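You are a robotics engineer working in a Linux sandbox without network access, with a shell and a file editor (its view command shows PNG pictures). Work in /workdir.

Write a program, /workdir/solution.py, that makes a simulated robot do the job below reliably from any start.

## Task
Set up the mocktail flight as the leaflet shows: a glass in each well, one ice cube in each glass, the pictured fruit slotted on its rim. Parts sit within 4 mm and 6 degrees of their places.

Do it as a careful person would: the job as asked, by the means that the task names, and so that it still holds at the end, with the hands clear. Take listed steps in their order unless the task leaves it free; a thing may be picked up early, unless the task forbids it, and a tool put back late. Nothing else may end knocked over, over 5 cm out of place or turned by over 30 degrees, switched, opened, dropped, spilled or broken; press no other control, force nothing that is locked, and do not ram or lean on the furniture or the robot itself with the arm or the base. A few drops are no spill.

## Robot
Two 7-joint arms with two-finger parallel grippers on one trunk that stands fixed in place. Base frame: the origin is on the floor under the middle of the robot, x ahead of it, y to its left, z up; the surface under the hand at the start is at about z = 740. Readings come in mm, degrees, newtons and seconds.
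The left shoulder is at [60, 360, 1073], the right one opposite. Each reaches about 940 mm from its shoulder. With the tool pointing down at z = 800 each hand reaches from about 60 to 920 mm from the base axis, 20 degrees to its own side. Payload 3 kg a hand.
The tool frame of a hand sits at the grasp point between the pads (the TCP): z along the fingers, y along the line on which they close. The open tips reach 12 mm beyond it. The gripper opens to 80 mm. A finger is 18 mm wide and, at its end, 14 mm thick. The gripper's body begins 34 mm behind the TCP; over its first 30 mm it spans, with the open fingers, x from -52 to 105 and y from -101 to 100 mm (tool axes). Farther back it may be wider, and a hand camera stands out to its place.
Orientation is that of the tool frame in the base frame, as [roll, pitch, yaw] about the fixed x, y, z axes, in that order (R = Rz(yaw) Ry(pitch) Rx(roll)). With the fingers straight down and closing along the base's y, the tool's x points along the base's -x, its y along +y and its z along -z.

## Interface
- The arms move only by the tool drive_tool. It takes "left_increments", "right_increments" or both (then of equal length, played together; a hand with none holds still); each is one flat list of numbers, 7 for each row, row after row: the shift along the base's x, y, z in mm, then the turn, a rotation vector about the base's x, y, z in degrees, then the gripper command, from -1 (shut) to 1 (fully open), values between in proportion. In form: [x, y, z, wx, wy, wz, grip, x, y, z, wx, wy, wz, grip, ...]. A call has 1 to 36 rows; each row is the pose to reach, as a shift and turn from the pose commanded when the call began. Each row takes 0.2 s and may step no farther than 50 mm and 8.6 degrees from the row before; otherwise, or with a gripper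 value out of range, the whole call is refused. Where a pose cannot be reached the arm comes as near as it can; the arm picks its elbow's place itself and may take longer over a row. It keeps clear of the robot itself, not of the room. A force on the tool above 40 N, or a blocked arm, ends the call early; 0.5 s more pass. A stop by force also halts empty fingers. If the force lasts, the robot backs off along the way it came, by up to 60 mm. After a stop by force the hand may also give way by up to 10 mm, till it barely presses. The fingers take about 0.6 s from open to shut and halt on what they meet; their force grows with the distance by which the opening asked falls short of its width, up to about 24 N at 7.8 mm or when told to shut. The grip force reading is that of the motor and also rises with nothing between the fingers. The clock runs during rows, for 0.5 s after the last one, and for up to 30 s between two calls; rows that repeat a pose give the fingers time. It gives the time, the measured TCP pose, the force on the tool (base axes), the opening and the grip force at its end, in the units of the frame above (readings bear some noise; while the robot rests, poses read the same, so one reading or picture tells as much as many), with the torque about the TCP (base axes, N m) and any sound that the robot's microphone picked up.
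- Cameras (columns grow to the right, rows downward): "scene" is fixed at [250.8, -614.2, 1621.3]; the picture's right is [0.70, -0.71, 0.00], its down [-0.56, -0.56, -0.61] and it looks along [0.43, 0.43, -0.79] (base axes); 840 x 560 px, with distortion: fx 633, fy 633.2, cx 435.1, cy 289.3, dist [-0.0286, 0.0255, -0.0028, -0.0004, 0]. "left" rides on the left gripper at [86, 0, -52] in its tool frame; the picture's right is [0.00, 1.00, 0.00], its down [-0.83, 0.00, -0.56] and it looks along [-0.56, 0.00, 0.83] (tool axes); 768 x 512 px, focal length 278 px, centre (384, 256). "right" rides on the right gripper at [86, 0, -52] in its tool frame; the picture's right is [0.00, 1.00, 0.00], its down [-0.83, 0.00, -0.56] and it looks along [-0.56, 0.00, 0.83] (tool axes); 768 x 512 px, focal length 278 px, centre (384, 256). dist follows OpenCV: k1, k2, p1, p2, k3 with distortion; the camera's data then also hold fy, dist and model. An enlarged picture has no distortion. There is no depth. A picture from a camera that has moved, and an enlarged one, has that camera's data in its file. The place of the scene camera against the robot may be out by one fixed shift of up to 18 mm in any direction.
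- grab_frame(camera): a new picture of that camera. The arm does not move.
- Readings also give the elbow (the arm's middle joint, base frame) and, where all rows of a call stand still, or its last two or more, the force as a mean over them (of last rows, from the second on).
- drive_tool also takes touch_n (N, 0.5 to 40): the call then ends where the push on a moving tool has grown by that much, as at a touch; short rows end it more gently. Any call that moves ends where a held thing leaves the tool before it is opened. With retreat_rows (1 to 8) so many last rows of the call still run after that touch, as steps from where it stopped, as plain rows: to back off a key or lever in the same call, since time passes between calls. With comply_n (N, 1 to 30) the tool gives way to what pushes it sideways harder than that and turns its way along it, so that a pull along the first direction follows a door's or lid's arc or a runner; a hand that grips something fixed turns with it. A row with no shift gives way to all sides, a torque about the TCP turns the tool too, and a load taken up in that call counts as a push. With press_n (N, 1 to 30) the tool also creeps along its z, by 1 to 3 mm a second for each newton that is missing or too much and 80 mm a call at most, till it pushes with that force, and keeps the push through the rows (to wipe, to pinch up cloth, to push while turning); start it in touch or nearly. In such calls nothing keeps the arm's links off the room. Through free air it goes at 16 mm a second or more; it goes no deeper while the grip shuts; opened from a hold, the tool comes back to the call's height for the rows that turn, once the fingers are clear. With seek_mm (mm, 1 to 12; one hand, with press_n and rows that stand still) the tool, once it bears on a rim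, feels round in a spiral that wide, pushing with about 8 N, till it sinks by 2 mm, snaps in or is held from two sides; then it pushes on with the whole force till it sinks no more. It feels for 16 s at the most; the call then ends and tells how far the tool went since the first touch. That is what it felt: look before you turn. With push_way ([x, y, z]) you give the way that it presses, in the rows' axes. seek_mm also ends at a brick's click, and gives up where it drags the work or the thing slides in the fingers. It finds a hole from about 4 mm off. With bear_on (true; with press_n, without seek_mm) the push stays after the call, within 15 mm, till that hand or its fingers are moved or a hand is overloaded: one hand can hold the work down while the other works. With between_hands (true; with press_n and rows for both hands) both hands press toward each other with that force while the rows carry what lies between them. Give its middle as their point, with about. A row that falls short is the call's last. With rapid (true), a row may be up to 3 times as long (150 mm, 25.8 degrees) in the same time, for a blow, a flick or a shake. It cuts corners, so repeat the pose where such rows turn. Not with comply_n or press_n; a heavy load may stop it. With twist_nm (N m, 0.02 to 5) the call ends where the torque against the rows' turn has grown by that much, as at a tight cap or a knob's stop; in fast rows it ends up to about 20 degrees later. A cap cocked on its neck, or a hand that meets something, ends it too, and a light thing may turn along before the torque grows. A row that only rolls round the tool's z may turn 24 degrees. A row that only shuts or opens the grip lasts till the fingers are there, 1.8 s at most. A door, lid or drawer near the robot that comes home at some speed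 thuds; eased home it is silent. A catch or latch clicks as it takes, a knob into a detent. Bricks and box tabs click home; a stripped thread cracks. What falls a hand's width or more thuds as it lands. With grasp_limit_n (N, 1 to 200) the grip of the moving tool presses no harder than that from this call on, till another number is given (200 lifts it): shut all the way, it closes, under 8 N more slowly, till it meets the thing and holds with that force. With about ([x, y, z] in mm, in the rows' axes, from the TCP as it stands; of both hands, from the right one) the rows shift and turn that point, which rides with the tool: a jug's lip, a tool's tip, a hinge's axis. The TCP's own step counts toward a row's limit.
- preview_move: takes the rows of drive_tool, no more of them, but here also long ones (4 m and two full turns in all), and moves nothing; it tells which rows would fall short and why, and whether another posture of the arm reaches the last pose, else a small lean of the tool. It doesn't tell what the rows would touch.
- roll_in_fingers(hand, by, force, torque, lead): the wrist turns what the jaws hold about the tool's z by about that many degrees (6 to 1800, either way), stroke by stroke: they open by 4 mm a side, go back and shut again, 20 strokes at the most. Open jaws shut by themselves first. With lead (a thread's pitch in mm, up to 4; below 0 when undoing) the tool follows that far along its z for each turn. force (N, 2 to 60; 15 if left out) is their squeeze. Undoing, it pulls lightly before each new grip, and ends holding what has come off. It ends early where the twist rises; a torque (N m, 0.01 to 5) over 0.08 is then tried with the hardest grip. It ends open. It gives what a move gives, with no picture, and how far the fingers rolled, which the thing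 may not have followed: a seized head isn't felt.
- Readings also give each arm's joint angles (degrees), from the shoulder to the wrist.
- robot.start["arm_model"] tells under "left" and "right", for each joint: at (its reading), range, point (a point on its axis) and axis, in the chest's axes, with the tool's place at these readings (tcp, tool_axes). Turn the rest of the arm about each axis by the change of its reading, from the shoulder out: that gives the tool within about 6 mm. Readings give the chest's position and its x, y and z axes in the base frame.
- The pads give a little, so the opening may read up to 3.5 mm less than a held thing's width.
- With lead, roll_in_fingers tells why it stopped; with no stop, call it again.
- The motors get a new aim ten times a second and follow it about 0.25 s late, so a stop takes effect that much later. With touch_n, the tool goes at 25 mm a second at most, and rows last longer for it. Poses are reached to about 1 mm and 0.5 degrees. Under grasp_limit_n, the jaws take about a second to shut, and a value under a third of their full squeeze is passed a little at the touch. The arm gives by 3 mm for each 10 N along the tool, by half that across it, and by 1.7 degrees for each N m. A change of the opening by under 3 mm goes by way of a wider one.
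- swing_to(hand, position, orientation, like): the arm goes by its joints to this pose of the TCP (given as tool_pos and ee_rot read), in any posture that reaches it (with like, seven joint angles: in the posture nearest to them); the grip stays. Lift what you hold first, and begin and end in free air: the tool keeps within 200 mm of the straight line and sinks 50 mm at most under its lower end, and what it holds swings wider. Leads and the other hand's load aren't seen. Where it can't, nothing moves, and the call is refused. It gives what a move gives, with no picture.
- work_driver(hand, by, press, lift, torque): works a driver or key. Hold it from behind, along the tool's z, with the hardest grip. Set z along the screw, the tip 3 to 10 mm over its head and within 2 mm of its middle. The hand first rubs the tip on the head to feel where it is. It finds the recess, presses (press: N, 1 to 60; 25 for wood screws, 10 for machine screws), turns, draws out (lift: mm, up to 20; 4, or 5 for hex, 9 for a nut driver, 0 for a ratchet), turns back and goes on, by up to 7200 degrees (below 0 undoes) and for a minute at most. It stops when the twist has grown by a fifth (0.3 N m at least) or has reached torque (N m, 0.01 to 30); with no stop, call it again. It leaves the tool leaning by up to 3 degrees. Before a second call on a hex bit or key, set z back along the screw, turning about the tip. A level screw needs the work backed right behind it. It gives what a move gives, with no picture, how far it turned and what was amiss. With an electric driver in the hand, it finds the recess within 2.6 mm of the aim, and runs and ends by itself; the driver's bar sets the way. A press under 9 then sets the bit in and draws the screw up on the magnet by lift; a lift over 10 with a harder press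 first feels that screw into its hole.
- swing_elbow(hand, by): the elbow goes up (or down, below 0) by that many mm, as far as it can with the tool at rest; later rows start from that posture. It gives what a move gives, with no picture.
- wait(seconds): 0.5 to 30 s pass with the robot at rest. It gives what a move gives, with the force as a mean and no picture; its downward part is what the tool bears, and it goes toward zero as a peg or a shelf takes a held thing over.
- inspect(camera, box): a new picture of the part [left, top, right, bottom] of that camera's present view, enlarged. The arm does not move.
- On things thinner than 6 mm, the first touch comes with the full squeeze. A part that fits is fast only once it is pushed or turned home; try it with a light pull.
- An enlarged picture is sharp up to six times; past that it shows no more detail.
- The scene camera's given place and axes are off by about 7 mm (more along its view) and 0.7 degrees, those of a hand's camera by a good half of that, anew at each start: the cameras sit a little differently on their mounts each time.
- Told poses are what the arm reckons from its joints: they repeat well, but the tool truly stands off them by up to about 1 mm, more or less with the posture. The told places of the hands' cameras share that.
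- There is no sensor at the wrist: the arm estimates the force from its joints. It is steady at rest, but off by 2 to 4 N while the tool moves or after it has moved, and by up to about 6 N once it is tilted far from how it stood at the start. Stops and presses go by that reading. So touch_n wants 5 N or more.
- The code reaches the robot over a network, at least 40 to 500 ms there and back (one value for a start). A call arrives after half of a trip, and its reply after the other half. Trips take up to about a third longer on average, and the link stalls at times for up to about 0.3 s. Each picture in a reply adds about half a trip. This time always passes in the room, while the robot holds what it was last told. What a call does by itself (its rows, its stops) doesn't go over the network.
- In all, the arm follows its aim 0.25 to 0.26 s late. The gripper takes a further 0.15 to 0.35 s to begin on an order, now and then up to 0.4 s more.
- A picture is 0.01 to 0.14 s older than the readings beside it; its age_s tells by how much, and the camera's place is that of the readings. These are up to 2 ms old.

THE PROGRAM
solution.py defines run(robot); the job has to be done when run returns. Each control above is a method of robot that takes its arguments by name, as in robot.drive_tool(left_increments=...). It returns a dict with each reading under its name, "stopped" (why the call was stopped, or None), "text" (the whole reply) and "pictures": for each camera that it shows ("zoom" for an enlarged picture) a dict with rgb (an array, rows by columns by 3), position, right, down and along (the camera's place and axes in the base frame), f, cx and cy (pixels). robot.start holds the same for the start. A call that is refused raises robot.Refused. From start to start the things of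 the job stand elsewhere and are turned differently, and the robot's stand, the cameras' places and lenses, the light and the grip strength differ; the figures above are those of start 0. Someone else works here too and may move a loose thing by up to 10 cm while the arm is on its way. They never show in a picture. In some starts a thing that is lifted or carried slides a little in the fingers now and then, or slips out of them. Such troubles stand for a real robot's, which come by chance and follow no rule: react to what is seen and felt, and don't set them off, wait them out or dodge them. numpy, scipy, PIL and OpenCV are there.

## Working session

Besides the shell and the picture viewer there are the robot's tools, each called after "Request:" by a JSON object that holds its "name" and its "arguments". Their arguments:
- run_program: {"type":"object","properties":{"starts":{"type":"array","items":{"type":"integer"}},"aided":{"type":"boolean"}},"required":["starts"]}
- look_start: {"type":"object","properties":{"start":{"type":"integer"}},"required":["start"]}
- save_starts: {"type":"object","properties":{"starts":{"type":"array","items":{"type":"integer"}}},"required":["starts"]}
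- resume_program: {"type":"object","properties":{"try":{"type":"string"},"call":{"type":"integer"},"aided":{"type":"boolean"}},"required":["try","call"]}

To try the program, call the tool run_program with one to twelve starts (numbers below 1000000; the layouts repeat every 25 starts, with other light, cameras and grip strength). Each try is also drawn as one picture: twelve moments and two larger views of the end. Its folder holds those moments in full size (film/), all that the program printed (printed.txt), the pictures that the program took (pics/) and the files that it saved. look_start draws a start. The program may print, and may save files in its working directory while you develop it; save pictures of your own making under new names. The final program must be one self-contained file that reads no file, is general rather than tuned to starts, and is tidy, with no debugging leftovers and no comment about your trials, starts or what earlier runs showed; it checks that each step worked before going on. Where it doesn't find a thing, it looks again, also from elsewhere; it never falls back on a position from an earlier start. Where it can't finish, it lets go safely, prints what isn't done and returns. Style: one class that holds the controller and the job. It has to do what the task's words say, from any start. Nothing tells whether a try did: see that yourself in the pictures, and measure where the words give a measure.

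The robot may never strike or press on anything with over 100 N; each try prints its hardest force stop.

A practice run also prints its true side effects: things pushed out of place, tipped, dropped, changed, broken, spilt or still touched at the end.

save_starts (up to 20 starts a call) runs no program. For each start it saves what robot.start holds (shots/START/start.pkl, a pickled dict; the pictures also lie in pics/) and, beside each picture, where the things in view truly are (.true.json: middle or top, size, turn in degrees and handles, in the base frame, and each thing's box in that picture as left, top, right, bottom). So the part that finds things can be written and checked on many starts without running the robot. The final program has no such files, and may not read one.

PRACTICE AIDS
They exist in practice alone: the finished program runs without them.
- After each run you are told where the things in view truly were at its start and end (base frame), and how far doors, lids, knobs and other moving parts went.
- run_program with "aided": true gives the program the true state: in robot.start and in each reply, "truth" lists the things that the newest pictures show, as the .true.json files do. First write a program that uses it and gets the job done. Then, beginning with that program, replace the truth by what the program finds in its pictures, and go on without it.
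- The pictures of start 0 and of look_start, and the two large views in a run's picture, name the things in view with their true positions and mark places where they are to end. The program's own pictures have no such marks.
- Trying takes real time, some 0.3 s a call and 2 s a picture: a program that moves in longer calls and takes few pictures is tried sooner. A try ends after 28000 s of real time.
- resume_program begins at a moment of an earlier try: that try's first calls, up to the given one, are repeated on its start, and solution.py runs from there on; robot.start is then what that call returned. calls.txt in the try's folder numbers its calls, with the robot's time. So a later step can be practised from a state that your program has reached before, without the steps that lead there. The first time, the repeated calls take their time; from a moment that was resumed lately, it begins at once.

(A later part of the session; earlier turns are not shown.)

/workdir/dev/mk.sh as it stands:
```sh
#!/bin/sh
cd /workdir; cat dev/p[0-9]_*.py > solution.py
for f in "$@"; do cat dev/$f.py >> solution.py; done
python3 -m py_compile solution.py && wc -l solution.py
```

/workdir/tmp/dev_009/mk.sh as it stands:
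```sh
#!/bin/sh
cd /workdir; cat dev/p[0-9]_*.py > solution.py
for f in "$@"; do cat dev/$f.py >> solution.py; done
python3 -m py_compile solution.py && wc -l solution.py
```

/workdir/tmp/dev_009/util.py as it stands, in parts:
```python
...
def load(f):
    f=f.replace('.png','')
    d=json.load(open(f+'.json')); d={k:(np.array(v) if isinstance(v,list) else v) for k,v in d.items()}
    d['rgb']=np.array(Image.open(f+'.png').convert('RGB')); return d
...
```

View /workdir/tmp/a.png

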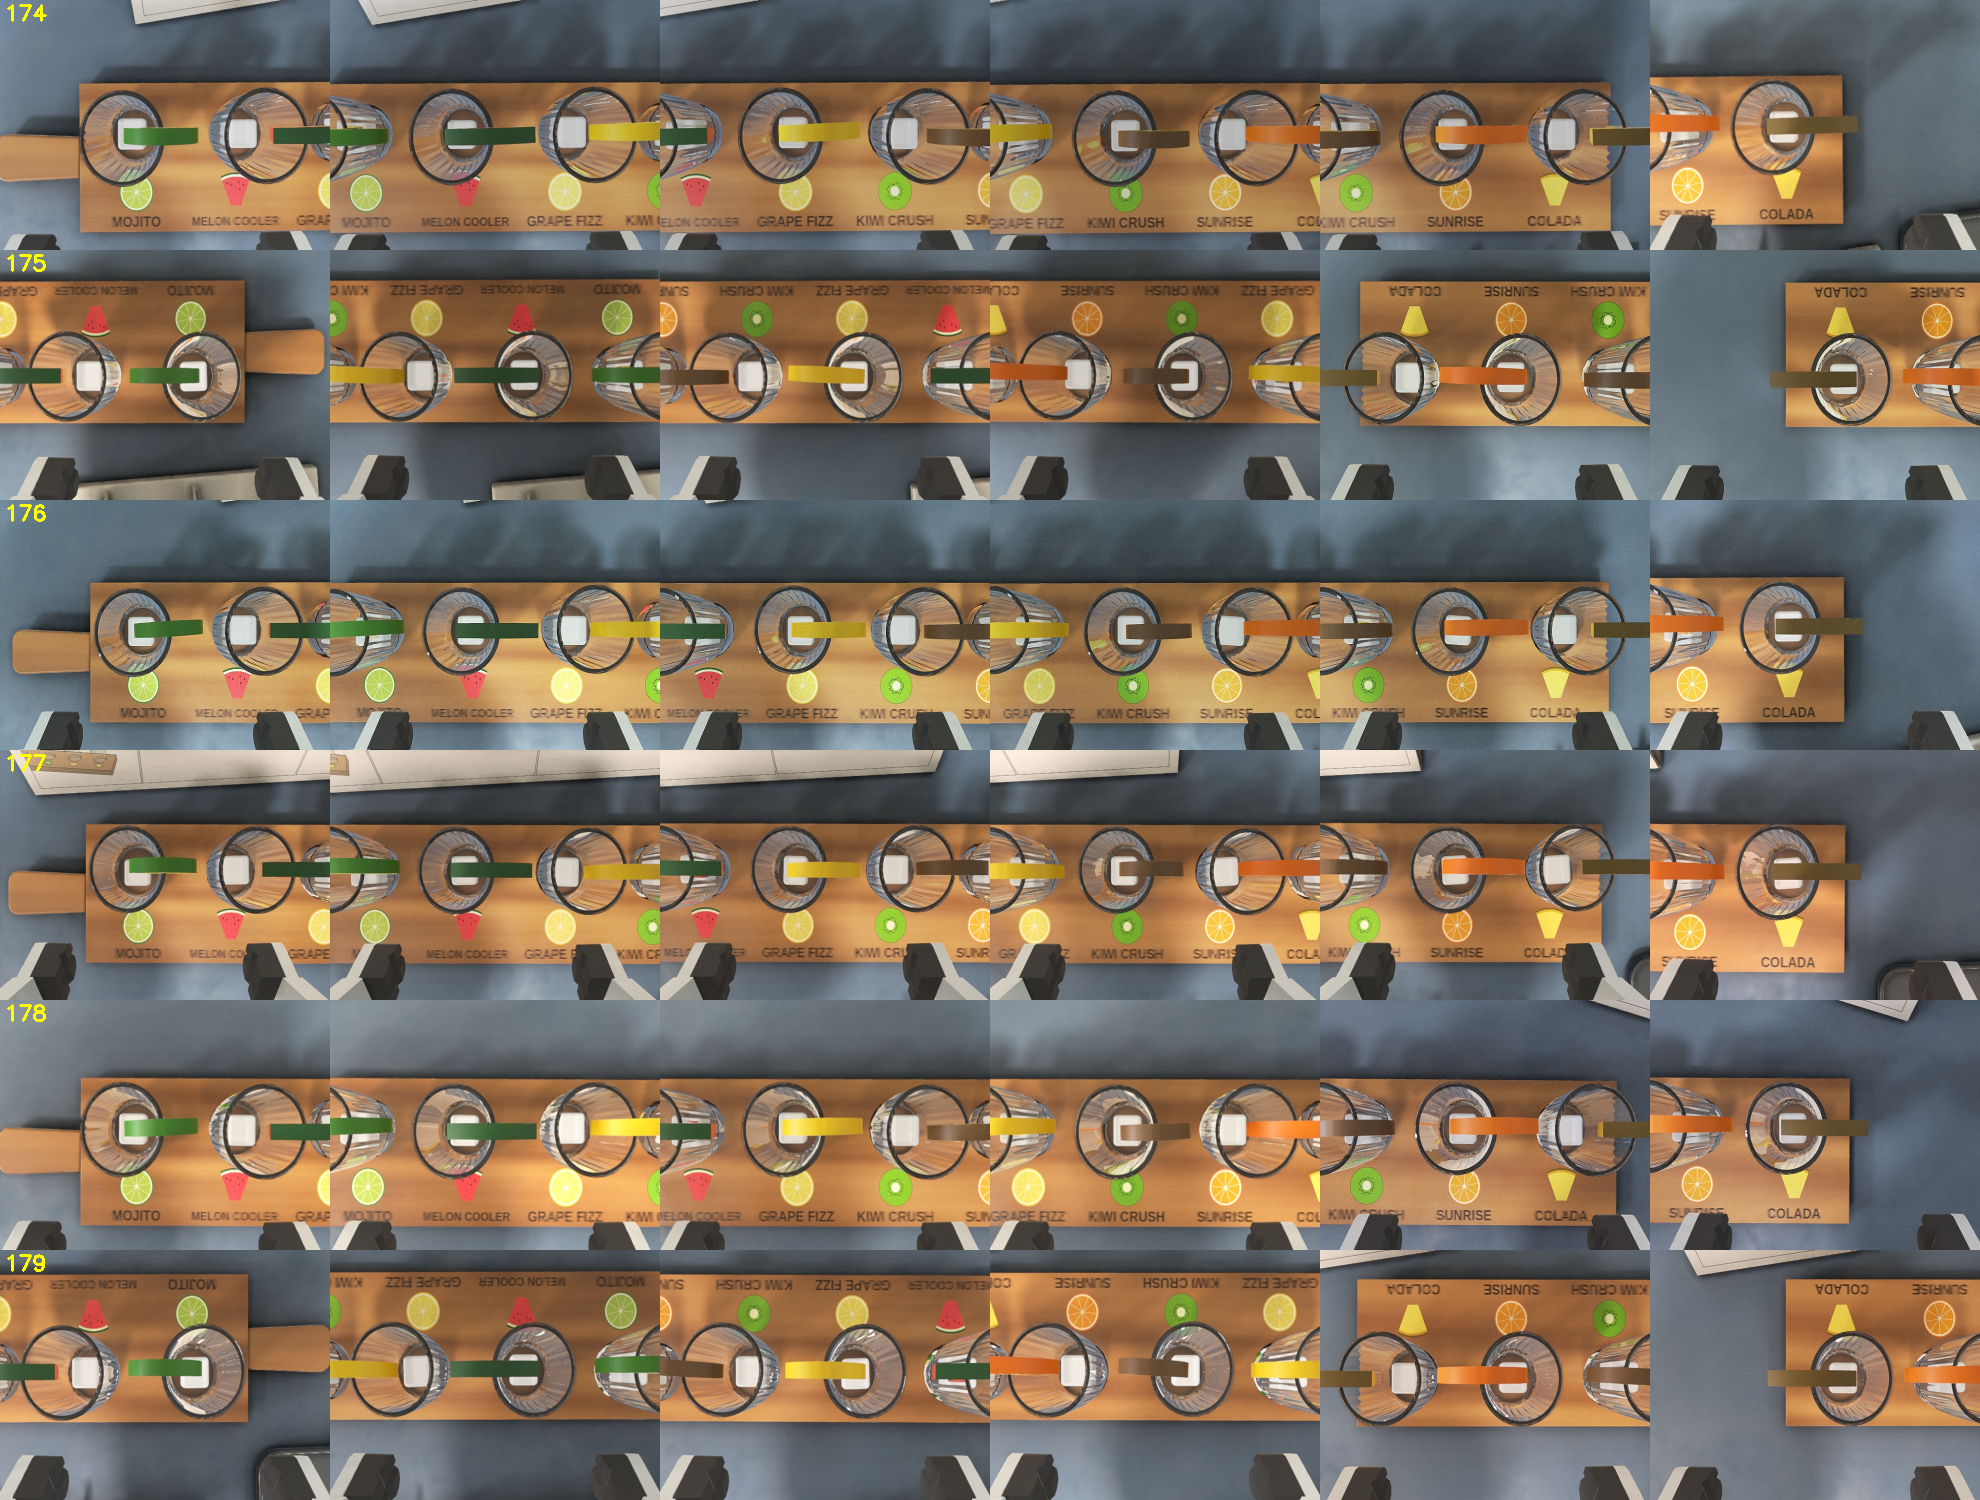

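View /workdir/tmp/b.png

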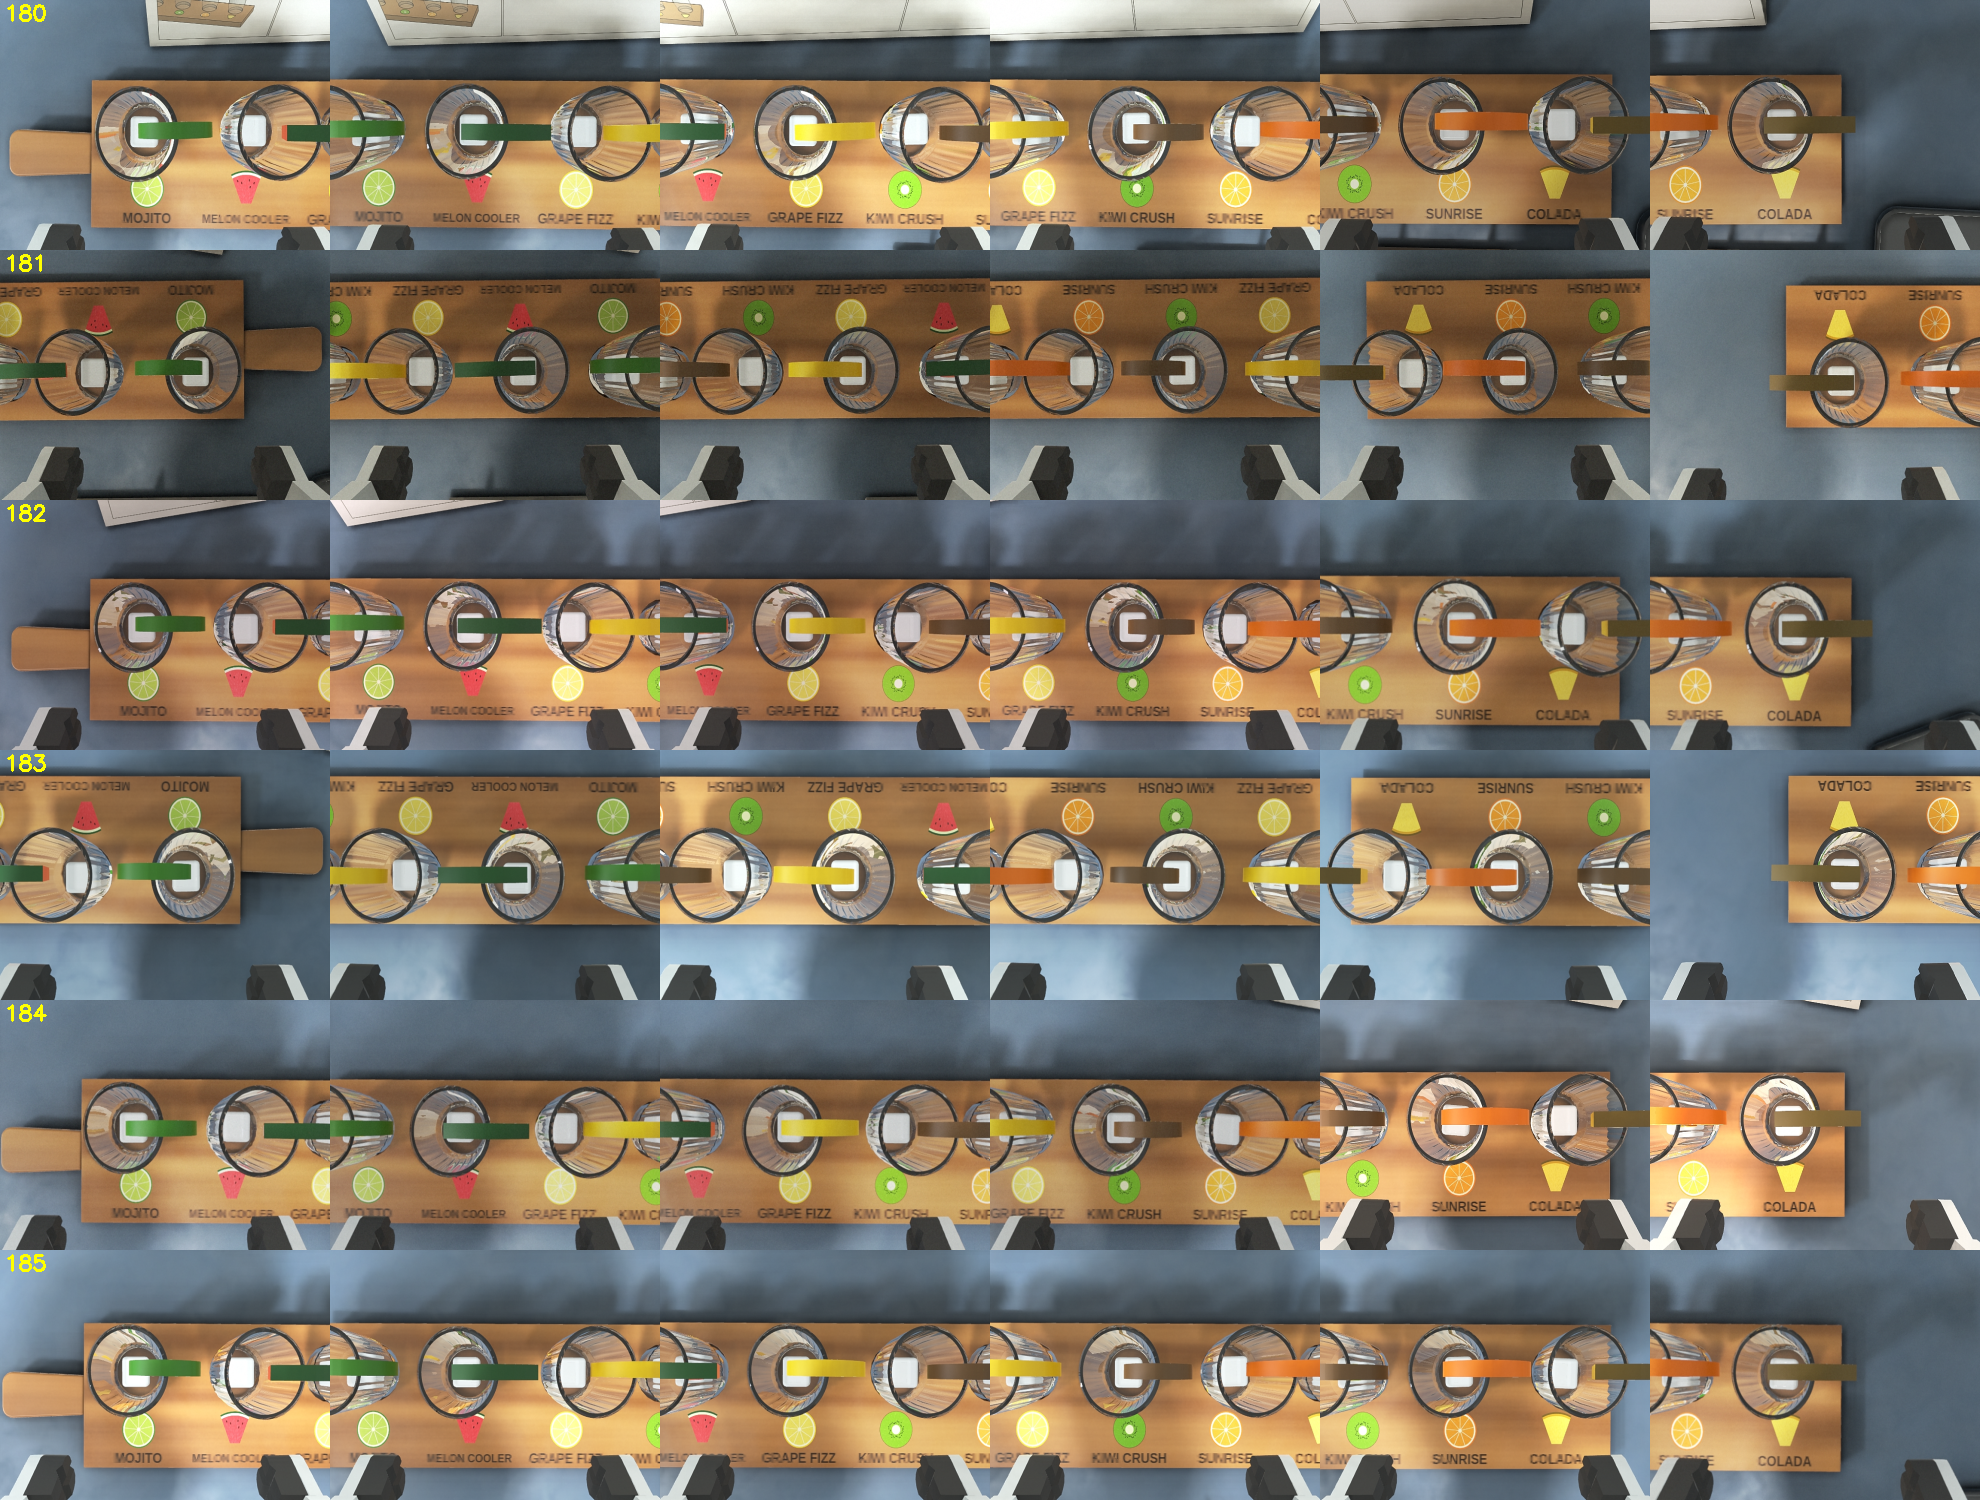

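```bash
cd /workdir && sed -n 1,62p solution.py | grep -n "WELL\|TOLER\|SLOT\|RIM" ; cat > tmp/meas.py <<'EOF'
import sys,numpy as np
sys.path.insert(0,'.')
import solution as S
def check(text):
    for line in text.strip().split('\n'):
        n,rest=line.split(':'); items=[i.split() for i in rest.split(';')]
        bx,by,ba=map(float,items[0]); a=np.radians(ba); R=np.array([[np.cos(a),-np.sin(a)],[np.sin(a),np.cos(a)]])
        yield n,ba,[(i[0],(np.array(i[1:3],float)-[bx,by])@R,float(i[3]) if len(i)>3 else None) for i in items[1:]]
T='''174:844 60 -97;g 852 -25;c 843 -111 84;f 881 216 -97;g 873 152;c 832 -198 -7;f 871 128 -96;g 864 65;f 863 41 -95;g 832 -198;f 850 -49 -97;g 842 -111;f 842 -135 -96;g 883 240;f 830 -222 -96
175:838 -40 82;g 829 43;c 843 132 172;f 797 -195 -98;g 817 -44;f 809 -108 -98;g 854 218;c 854 217 82;f 822 -21 -100;g 805 -131;g 793 -218;f 847 155 -99;g 842 131;f 858 241 -98
176:848 88 -99;g 853 4;c 867 91 81;f 893 242 -96;g 825 -171;f 878 156 -99;g 882 179;f 865 67 -99;g 839 -81;c 839 -81 167;f 850 -19 -99;g 895 265;c 825 -171 81;f 837 -105 -99;g 868 91;f 821 -195 -99
177:809 46 -92;g 821 -125;c 822 -124 -179;g 820 -212;g 831 140;c 820 -213 92;f 822 -149 -92;g 834 228;f 819 -236 -92
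178:841 144 -81;g 844 241;g 858 154;g 885 -21;c 898 -108 99;g 898 -108;f 890 -44 -81;g 831 328;c 885 -21 99;f 902 -132 -81
179:866 -115 85;g 829 -295;f 833 -271 -96;g 870 144;c 870 144 -6;f 839 -184 -95;g 854 -32;f 848 -96 -96;g 845 -120;f 857 -8 -98;g 862 57;c 862 56 -5;f 866 81 -95;g 837 -208;f 873 169 -96
180:800 -13 -90;g 818 171;g 819 83;g 819 -183;c 819 -269 -180;g 819 -270;c 819 -184 -180;f 821 -207 -90;f 819 -294 -90
181:838 -46 91;g 815 124;c 816 123 1;f 824 -207 -89;g 817 36;c 819 -53 91;f 821 -117 -88;g 819 -53;c 821 -142 -179;f 819 -29 -89;g 823 -231;f 818 61 -89;g 820 -142;c 818 36 2;f 816 148 -89;g 813 212
182:851 8 -98;g 857 -77;c 896 185 82;f 895 161 -98;g 896 185;c 871 13 -98;f 881 74 -99;g 884 98;c 883 99 -8;f 868 -11 -98;g 871 13;c 844 -162 81;f 854 -101 -99;g 830 -250;c 857 -78 82;f 840 -187 -98
183:841 -23 101;g 840 -119;f 854 -182 -79;g 772 227;f 836 -96 -78;g 806 54;f 819 -10 -80;g 823 -33;f 802 77 -80;g 857 -206;c 772 227 101;f 784 165 -79;g 788 141;c 789 141 -168;f 767 251 -80
184:831 97 -80;g 879 -67;g 820 280;c 819 280 -80;g 833 194;g 893 -155;c 879 -66 5;f 868 -3 -80;g 863 21;f 884 -90 -80;g 848 106;c 894 -155 -80;f 897 -178 -80
185:854 151 -87;g 877 70;c 883 -18 -176;f 867 311 -88;g 873 159;f 869 224 -87;g 864 334;f 875 135 -88;g 882 -17;f 879 46 -87;g 887 -106;f 885 -41 -87;g 868 247;c 886 -106 91;f 888 -130 -87'''
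if len(sys.argv)>1: T=open(sys.argv[1]).read()
D=list(check(T))
G=np.array([p for _,_,it in D for k,p,_ in it if k=='g']); x0=np.mean(G[:,0]-np.round((G[:,0]+183)/88)*88); y0=G[:,1].mean(); print('wells',x0,y0)
for n,ba,it in D:
    e={'g':0,'c':0,'f':0}; t={'c':0,'f':0}
    for k,p,a in it:
        x=p[0]-x0-(23.4 if k=='f' else 0); e[k]=max(e[k],np.hypot(x-np.round(x/88)*88,p[1]-y0))
        if a is not None: m=90 if k=='c' else 180; t[k]=max(t[k],abs((a-ba+m/2)%m-m/2))
    print(n,{k:round(float(v),1) for k,v in e.items()},t)
EOF
python tmp/meas.py; grep -n "def misfit\|How far a part sits" -A62 solution.py | head -130
```

```text
32:WELL_PITCH, WELL_Y, WELL_RADIUS, WELL_FLOOR, PICTURE_Y = 88.0, 19.0, 23.1, TABLE + 12, -27.0
38:GLASS_HEIGHT, GLASS_RADIUS, GLASS_DEPTH, RIM_RADII = 75.0, 25.5, 64.0, (23.15, 25.4)
wells -182.4115529409288 19.03654039700901
174 {'g': 2.5, 'c': 0.9, 'f': 2.9} {'c': 1.0, 'f': 2.0}
175 {'g': 1.6, 'c': 1.4, 'f': 1.6} {'c': 0, 'f': 2.0}
176 {'g': 2.2, 'c': 2.2, 'f': 3.1} {'c': 4.0, 'f': 3.0}
177 {'g': 1.4, 'c': 1.3, 'f': 1.6} {'c': 4.0, 'f': 0}
178 {'g': 2.2, 'c': 2.2, 'f': 2.3} {'c': 0, 'f': 0}
179 {'g': 2.1, 'c': 0.9, 'f': 3.0} {'c': 1.0, 'f': 3.0}
180 {'g': 1.9, 'c': 1.6, 'f': 2.2} {'c': 0, 'f': 0}
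181 {'g': 2.4, 'c': 1.3, 'f': 2.8} {'c': 1.0, 'f': 1.0}
182 {'g': 4.0, 'c': 3.0, 'f': 3.5} {'c': 1.0, 'f': 1.0}
183 {'g': 2.3, 'c': 1.5, 'f': 2.6} {'c': 1.0, 'f': 1.0}
184 {'g': 2.2, 'c': 1.7, 'f': 2.2} {'c': 5.0, 'f': 0}
185 {'g': 0.9, 'c': 1.3, 'f': 2.3} {'c': 2.0, 'f': 1.0}
1831:    def misfit(self, part, place):
1832:        """How far a part sits from its place, going by its glass or its well, and by how much it has to be turned."""
1833-        shift = max(np.linalg.norm(self.way_to(part, aim)) for aim in (place, self.place_for(part.kind, place.well)))
1834-        return np.array([shift, (part.kind != "glass") * wrap(yaw_of(place.rot) - yaw_of(part.rot), 90)])
1835-
1836-    def grip_in_place(self, part):
1837-        """The best grip on a part at its well. The more the hand leans, the better its camera sees into the glass."""
1838-        grips = self.all_grips(part, self.obstacles(but=part), "pick")
1839-        if not grips:
1840-            raise RuntimeError("no hand has room to set it right")
1841-        return min(grips, key=lambda grip: grip.cost - grip.tilt / 8 + apart(self.aim[grip.hand].pos, part.pos) / 200)
1842-
1843-    def turn_glass(self, glass, angle):
1844-        """Turns a glass in its well, and with it the cube."""
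1845-        grip, angle = self.grip_to_turn(glass, angle)
1846-        self.grasp(glass, grip)
1847-        glass, turned = self.way_back[grip.hand][0], Record(**{**vars(grip), "heading": grip.heading + angle})
1848-        for hold, above in ((grip, 2.5), (turned, 2.5), (turned, 0)):
1849-            self.move(grip.hand, *self.tool_for(grip.hand, glass, hold, above), step=2)
1850-        self.let_go(grip.hand)
1851-
1852-    def reseat_glass(self, glass, rock=False):
1853-        grip, place = self.grip_in_place(glass), self.place_for("glass", glass.well)
1854-        self.pick_up(glass, grip)
1855-        if rock:
1856-            self.rock_glass(grip)
1857-        self.move(grip.hand, *self.over(place, grip), step=8)
1858-        self.put_down(place, grip)
1859-
1860-    def rock_glass(self, grip):
1861-        """Tips the held glass for a moment, again and again, till the cube in it has slid to the middle."""
1862-        hand, rot = grip.hand, self.aim[grip.hand].rot
1863-        angle, steepest = ROCKING_ANGLES
1864-        pos = min((self.aim[hand].pos + [-back, 0, 10] for back in (0, 25, 50)),
1865-                  key=lambda pos: max(self.strain(hand, pos, rot @ turn([0, tip, 0])) for tip in (-11, 11)))
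1866-        self.move(hand, pos, step=8)
1867-        self.look_at_load(hand)
1868-        middle = placed_in(self.held[hand], thing_at("cube", (CUBE_HALF[2] - GLASS_DEPTH) * UP))
1869-        before = None
1870-        for _ in range(12):
1871-            place = placed_in(self.tool(hand), middle)
1872-            way = at_height(place.pos - self.spot(hand, thing_at("cube", place.pos)).pos, 0)
1873-            if np.linalg.norm(way) < 1.4:
1874-                return
1875-            if before is not None:
1876-                slid = np.linalg.norm(way - before)
1877-                angle = min(steepest, angle + (0.6 if slid < 0.9 else -0.6 if slid > 2.6 else 0))
1878-            axis, before = angle * np.cross(UP, unit(way)), way
1879-            if not self.drive({hand: [Record(pos=pos, rot=turn(axis * share / 3) @ rot)
1880-                                      for share in (1, 2, 3, 3, 2, 1, 0)]}):
1881-                raise RuntimeError("the glass cannot be rocked")
1882-
1883-    def reseat_fruit(self, fruit, place):
1884-        """Takes a fruit from elsewhere on its rim to its place, by way of the rack if it can't be gripped as usual."""
1885-        if not self.grips(fruit, self.obstacles(but=fruit), "pick"):
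1886-            self.placed.discard((fruit.kind, fruit.well))
1887-            self.astray.add(fruit.kind)
1888-            self.shift_stray(fruit)
1889-            fruit = self.ready(fruit.kind)[0]
1890-        self.carry(self.plan([fruit], place))
1891-
1892-    def straighten_fruit(self, fruit, place):
1893-        """Takes a fruit that sits askew on its rim by its shoulders and sets it right."""
1894-        grip = self.grip_in_place(fruit)
```

```bash
cd /workdir && sed -n 1,75p solution.py | grep -n -i "slack\|FIT\|ALLOW\|LIMIT"; sed -n 1796,1830p solution.py; sed -n 1894,2058p solution.py
```

```text
53:ASKED_FIT, AIMED_FIT, FRUIT_AIMED_FIT = (4.0, 6.0), {"glass": (3.5, 6.0), "cube": (3.4, 4.0)}, (2.7, 3.5)
        self.move(hand, at_height(pose.pos, max(pose.pos[2] + 36, pos[2])), step=8)
        self.convey(hand, pos, rot)
        if not self.lower(place, put):
            raise RuntimeError("it does not go down into its place")
        self.let_go(hand)
        if place.kind == "glass" and lean_of(place.rot) < GLASS_RIGHTING_LEAN:
            place = thing_at("glass", at_height(to_world(place, -GLASS_HEIGHT * UP), TABLE + GLASS_HEIGHT))
        self.loose.append(place)

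    def inspect_place(self, kind, index):
        """Looks straight down at a well; gives the part seen there, or None, and its place."""
        place = self.place_for(kind, index)
        poses = [(hand, at_height(place.pos - rot @ self.mount[hand].pos, self.cruise(hand) + 6), rot)
                 for hand in SIDE for rot in (tool_rot(yaw_of(place.rot), 34),)]
        hand, pos, rot = min(poses, key=lambda pose: self.strain(*pose) + apart(self.aim[pose[0]].pos, pose[1]) / 100)
        self.go_to(hand, pos, rot, 80.0)
        view = self.look(hand, at=place.pos)
        self.check_board(view)
        angles = sorted(range(-180, 180, 18), key=abs) if kind in FRUITS else (0,)
        fits = (self.locate_at_well(view, self.place_for(kind, index, angle)) for angle in angles)
        found = next(filter(None, fits), None)
        if not found:
            self.placed.discard((kind, index))
            return None, self.place_shown(view, kind, index)
        self.placed.add((kind, index))
        self.loose = [part for part in self.loose if apart(part.pos, found.pos) > 20]
        if kind in FRUITS:
            view = self.without(view, to_world(found, self.corners(kind)))
        return found, self.place_shown(view, kind, index)

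    def way_to(self, part, place):
        """The level shift that takes a part to its place. A slotted fruit can only be off along the rim."""
        way = at_height(place.pos - part.pos, 0)
        return way @ place.rot[:, 0] * place.rot[:, 0] if part.kind in FRUITS and np.linalg.norm(way) < 6 else way

        grip = self.grip_in_place(fruit)
        self.grasp(fruit, grip)
        aim, angle = self.aim[grip.hand], self.misfit(fruit, place)[1]
        self.move(grip.hand, aim.pos + self.way_to(fruit, place) + 0.5 * UP, yawed(angle) @ aim.rot, step=1)
        self.let_go(grip.hand)

    # ---------------------------------------------------------------- the job

    def recover(self):
        """After a mishap: puts back what is held, lifts the hands clear and takes stock anew."""
        for hand in SIDE:
            if self.held[hand]:
                self.put_back(hand)
            elif self.aim[hand].pos[2] < TABLE + 140:
                self.set_opening(hand, max(self.opening[hand], self.state[hand + "_grip_width"] + 8), rows=4)
            self.try_move(hand, at_height(self.aim[hand].pos, max(self.aim[hand].pos[2], TABLE + 200)), step=12)
            self.unwind(hand)

    def put_back(self, hand):
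        """Returns the held part to where it came from or, failing that, sets it down where it is."""
        place, grip = self.way_back[hand]
        pos, rot = self.tool_for(hand, place, grip, 40)
        try:
            self.unwind(hand)
            if apart(pos, self.aim[hand].pos) > 8:
                self.travel(hand, pos, rot)
            self.lower(place, grip)
        except RuntimeError:
            if not self.held[hand]:
                raise
            self.try_move(hand, at_height(self.aim[hand].pos, TABLE + 16), step=5, touch_n=6)
        self.let_go(hand)

    def attempt(self, name, step, *arguments):
        """Does a step of the job. After a mishap it looks at the table anew and tries again, unless that recurs."""
        troubles = []
        while len(troubles) < 6 and all(troubles.count(trouble) < 3 for trouble in troubles):
            try:
                if self.troubled:
                    self.recover()
                    if self.table is not None:
                        self.survey(self.look_for_board())
                    self.troubled = False
                step(*arguments)
                return True
            except (RuntimeError, ValueError, self.robot.Refused) as trouble:
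                print(f"{name}: {trouble}")
                troubles.append(str(trouble))
                self.troubled = True
        return False

    def carry(self, plan):
        part = plan.part
        for leg, place in plan.way:
            self.look_over_way(part, leg.pick, place)
            self.pick_up(part, leg.pick)
            self.convey(leg.put.hand, *self.over(place, leg.put))
            self.put_down(place, leg.put)
            if place.well is None:
                part = self.spot(leg.put.hand, place)
                self.loose.append(part)

    def ready(self, kind):
        """The waiting parts of a kind that can be taken in the usual way. If there is none, a stray one is stood up."""
        for _ in range(5):
            if not self.waiting(kind):
                raise RuntimeError("none is to be seen")
            if kind in self.astray and (kind in FRUITS or all(map(is_fallen, self.waiting(kind)))):
                self.examine(self.waiting(kind)[0])
            parts = [part for part in self.waiting(kind) if not is_fallen(part)]
            if parts and (kind not in FRUITS or self.grips(parts[0], self.obstacles(but=parts[0]), "pick")):
                return parts
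            stray = self.waiting(kind)[0]
            if is_flat(stray, 30) and (slide := self.plan_slide([stray])):
                self.slide_fruit(stray, slide.grip, slide.place)
            else:
                self.shift_stray(stray)
        raise RuntimeError("it cannot be stood up")

    def fetch(self, kind, index):
        """Brings a part to its well, unless one has come to be there by a mishap."""
        if kind in self.astray and self.inspect_place(kind, index)[0]:
            return
        if not self.placed and self.reach_cost(0) == np.inf:
            self.bring_board_in_reach()
        parts = self.ready(kind)
        if kind == "cube" and (slide := self.plan_slide(parts)):
            self.slide_cube(slide.part, slide.grip, slide.place)
        self.carry(self.plan(parts, self.place_for(kind, index)))

    def serve(self, kind, index):
        """Sees to it that a part is at its well, looks how it sits there and sets it right."""
        if kind != "glass" and ("glass", index) not in self.placed:
            self.serve("glass", index)
        if (kind, index) not in self.placed:
            self.fetch(kind, index)
        for tried in range(6):
            self.sound.discard((kind, index))
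            part, place = self.inspect_place(kind, index)
            if not part:
                self.astray.add(kind)
                raise RuntimeError("it did not stay in its place")
            misfit = self.misfit(part, place)
            off_place, askew = abs(misfit) > (AIMED_FIT.get(kind, FRUIT_AIMED_FIT) if tried < 3 else ASKED_FIT)
            if not (off_place or askew):
                self.sound.add((kind, index))
                return
            if kind in FRUITS and misfit[0] > 8:
                self.reseat_fruit(part, place)
            elif kind in FRUITS:
                self.straighten_fruit(part, place)
            elif kind == "glass":
                self.reseat_glass(part)
            elif off_place:
                self.reseat_glass(self.place_for("glass", index), rock=True)
            else:
                self.turn_glass(self.place_for("glass", index), misfit[1])
        raise RuntimeError("it will not sit straight")

    def pull_board(self, web, grip, pull):
        """Draws the board toward the robot, pinching the web between two wells."""
        hand, rot = grip.hand, tool_rot(grip.heading, grip.tilt)
        self.go_to(hand, web.pos + 45 * UP, rot, grip.opening)
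        web = seen_from(self.board, web)
        self.check_board(self.look(hand))
        self.move(hand, to_world(self.board, web.pos) + grip.rise * UP, step=5, touch_n=7)
        if abs(self.set_opening(hand, 0.0, rows=6, grasp_limit_n=FULL_FORCE) - self.width_of("web")) > 6:
            raise RuntimeError("the fingers missed the board")
        self.move(hand, self.aim[hand].pos - [pull + 3, 0, 0], step=3)
        self.set_opening(hand, grip.opening, rows=4)
        self.move(hand, at_height(self.aim[hand].pos, self.cruise(hand)), step=12)

    def bring_board_in_reach(self):
        for _ in range(3):
            pull = self.pull_needed()
            if not pull:
                return
            plan = self.plan_pull(pull)
            while in_the_way := [part for part in self.loose if self.is_near(part, plan.swept, 5)]:
                self.carry(self.plan_aside(in_the_way, plan.swept))
            self.pull_board(plan.web, plan.grip, pull)
            self.survey(self.look_for_board())

    def order_of(self, step):
        """Kind and well of the parts of a step, in such an order that little is carried over other things."""
        if step in ("glass", "cube"):
            source = np.mean([part.pos for part in self.waiting(step)] or [self.board.pos], axis=0)
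            return [(step, index) for index in sorted(range(6), key=lambda index: -apart(self.well(index), source))]
        nearness = {part.kind: part.pos[0] for part in self.loose}
        return [(kind, list(FRUITS).index(kind)) for kind in sorted(step, key=lambda kind: nearness.get(kind, 0))]

    def serve_all(self, parts):
        """Serves these parts in turn, and comes back to any that failed once another is out of its way."""
        left_at = {}
        for kind, index in parts * 2:
            has_base = kind == "glass" or ("glass", index) in self.placed
            if has_base and (kind, index) not in self.sound and left_at.get((kind, index)) != len(self.sound):
                self.attempt(f"{kind} for well {index + 1}", self.serve, kind, index)
                left_at[kind, index] = len(self.sound)

    def withdraw(self):
        self.recover()
        for hand in SIDE:
            self.park(hand)
```

```bash
cd /workdir && cat > tmp/cubehist.py <<'EOF'
import glob,json,sys,cv2,numpy as np
def strip(run,p,yaw):
    out=[]
    for f in sorted(glob.glob(f'runs/{run}/pics/*_zoom.json'),key=lambda f:int(f.split('/')[-1].split('_')[0])):
        c=json.load(open(f)); c=c.get('camera',c) if not 'position' in c else c
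        e=np.array(c['position'])
        if np.hypot(*(e[:2]-p[:2]))>75: continue
        R=np.array([c['right'],c['down'],c['along']])
        a=np.radians(yaw); u=np.array([np.cos(a),np.sin(a),0]); v=np.array([np.sin(a),-np.cos(a),0])
        g=np.linspace(-20,20,240); P=np.array(p)+g[None,:,None]*u+g[:,None,None]*v
        q=(P-e)@R.T; m=(q[...,:2]/q[...,2:]*c['f']+[c['cx'],c['cy']]).astype(np.float32)
        im=cv2.remap(cv2.imread(f[:-4]+'png'),m[...,0],m[...,1],cv2.INTER_CUBIC)
        for y in (60,180): cv2.line(im,(0,y),(239,y),(0,255,0),1); cv2.line(im,(y,0),(y,239),(0,255,0),1)
        cv2.putText(im,f.split('/')[-1][:3],(4,20),0,0.7,(0,255,255),2); out.append(im)
    out=out[-8:]; return np.hstack(out+[out[0]*0]*(8-len(out)))
cv2.imwrite('tmp/a.png',np.vstack([strip('040_start184',[879,-66,783],-80),strip('040_start176',[839,-81,783],-99),strip('040_start177',[820,-213,783],-92),strip('040_start177',[822,-124,783],-92)]))
EOF
python tmp/cubehist.py
```

```text
(no output)
```

View /workdir/tmp/a.png

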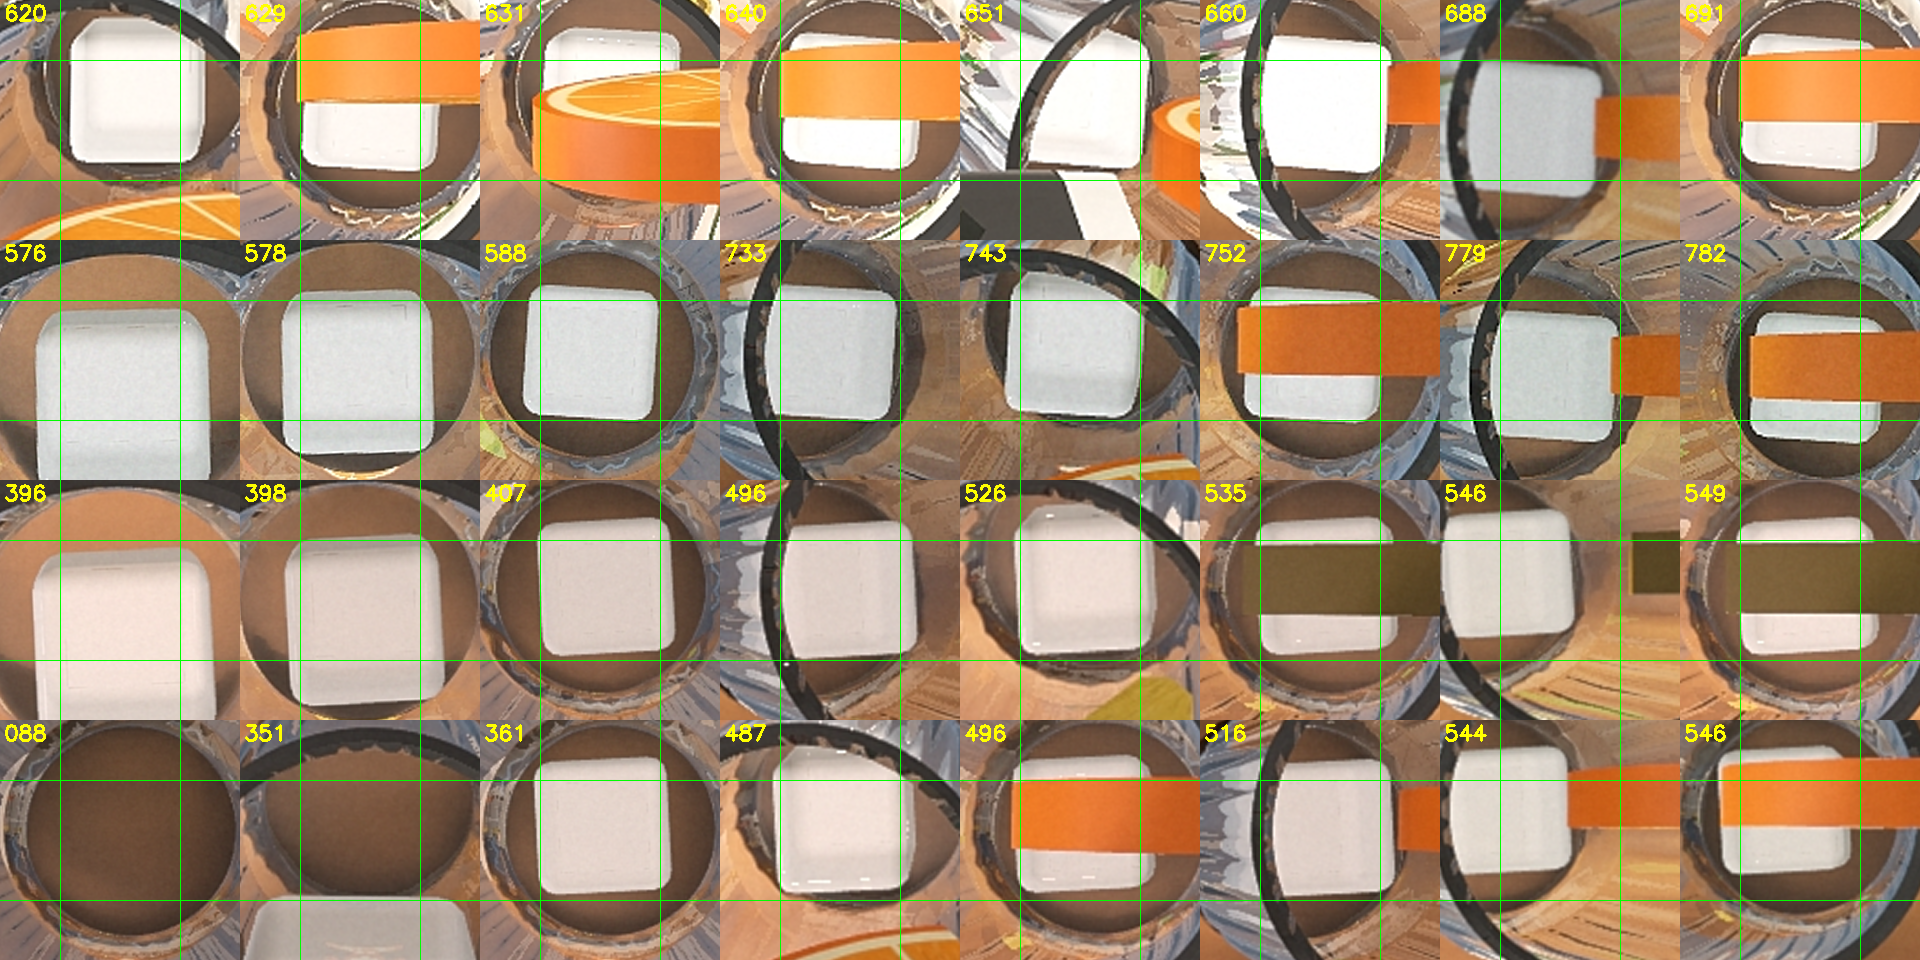

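```bash
cd /workdir && mkdir -p bak6 && cp dev/p*.py solution.py bak6/ && sed -i 's/"cube": (3.4, 4.0)}/"cube": (3.4, 2.5)}/' dev/p0_head.py && sh dev/mk.sh && diff solution.py bak6/solution.py
```

```text
2076 solution.py
53c53
< ASKED_FIT, AIMED_FIT, FRUIT_AIMED_FIT = (4.0, 6.0), {"glass": (3.5, 6.0), "cube": (3.4, 2.5)}, (2.7, 3.5)
---
> ASKED_FIT, AIMED_FIT, FRUIT_AIMED_FIT = (4.0, 6.0), {"glass": (3.5, 6.0), "cube": (3.4, 4.0)}, (2.7, 3.5)
```

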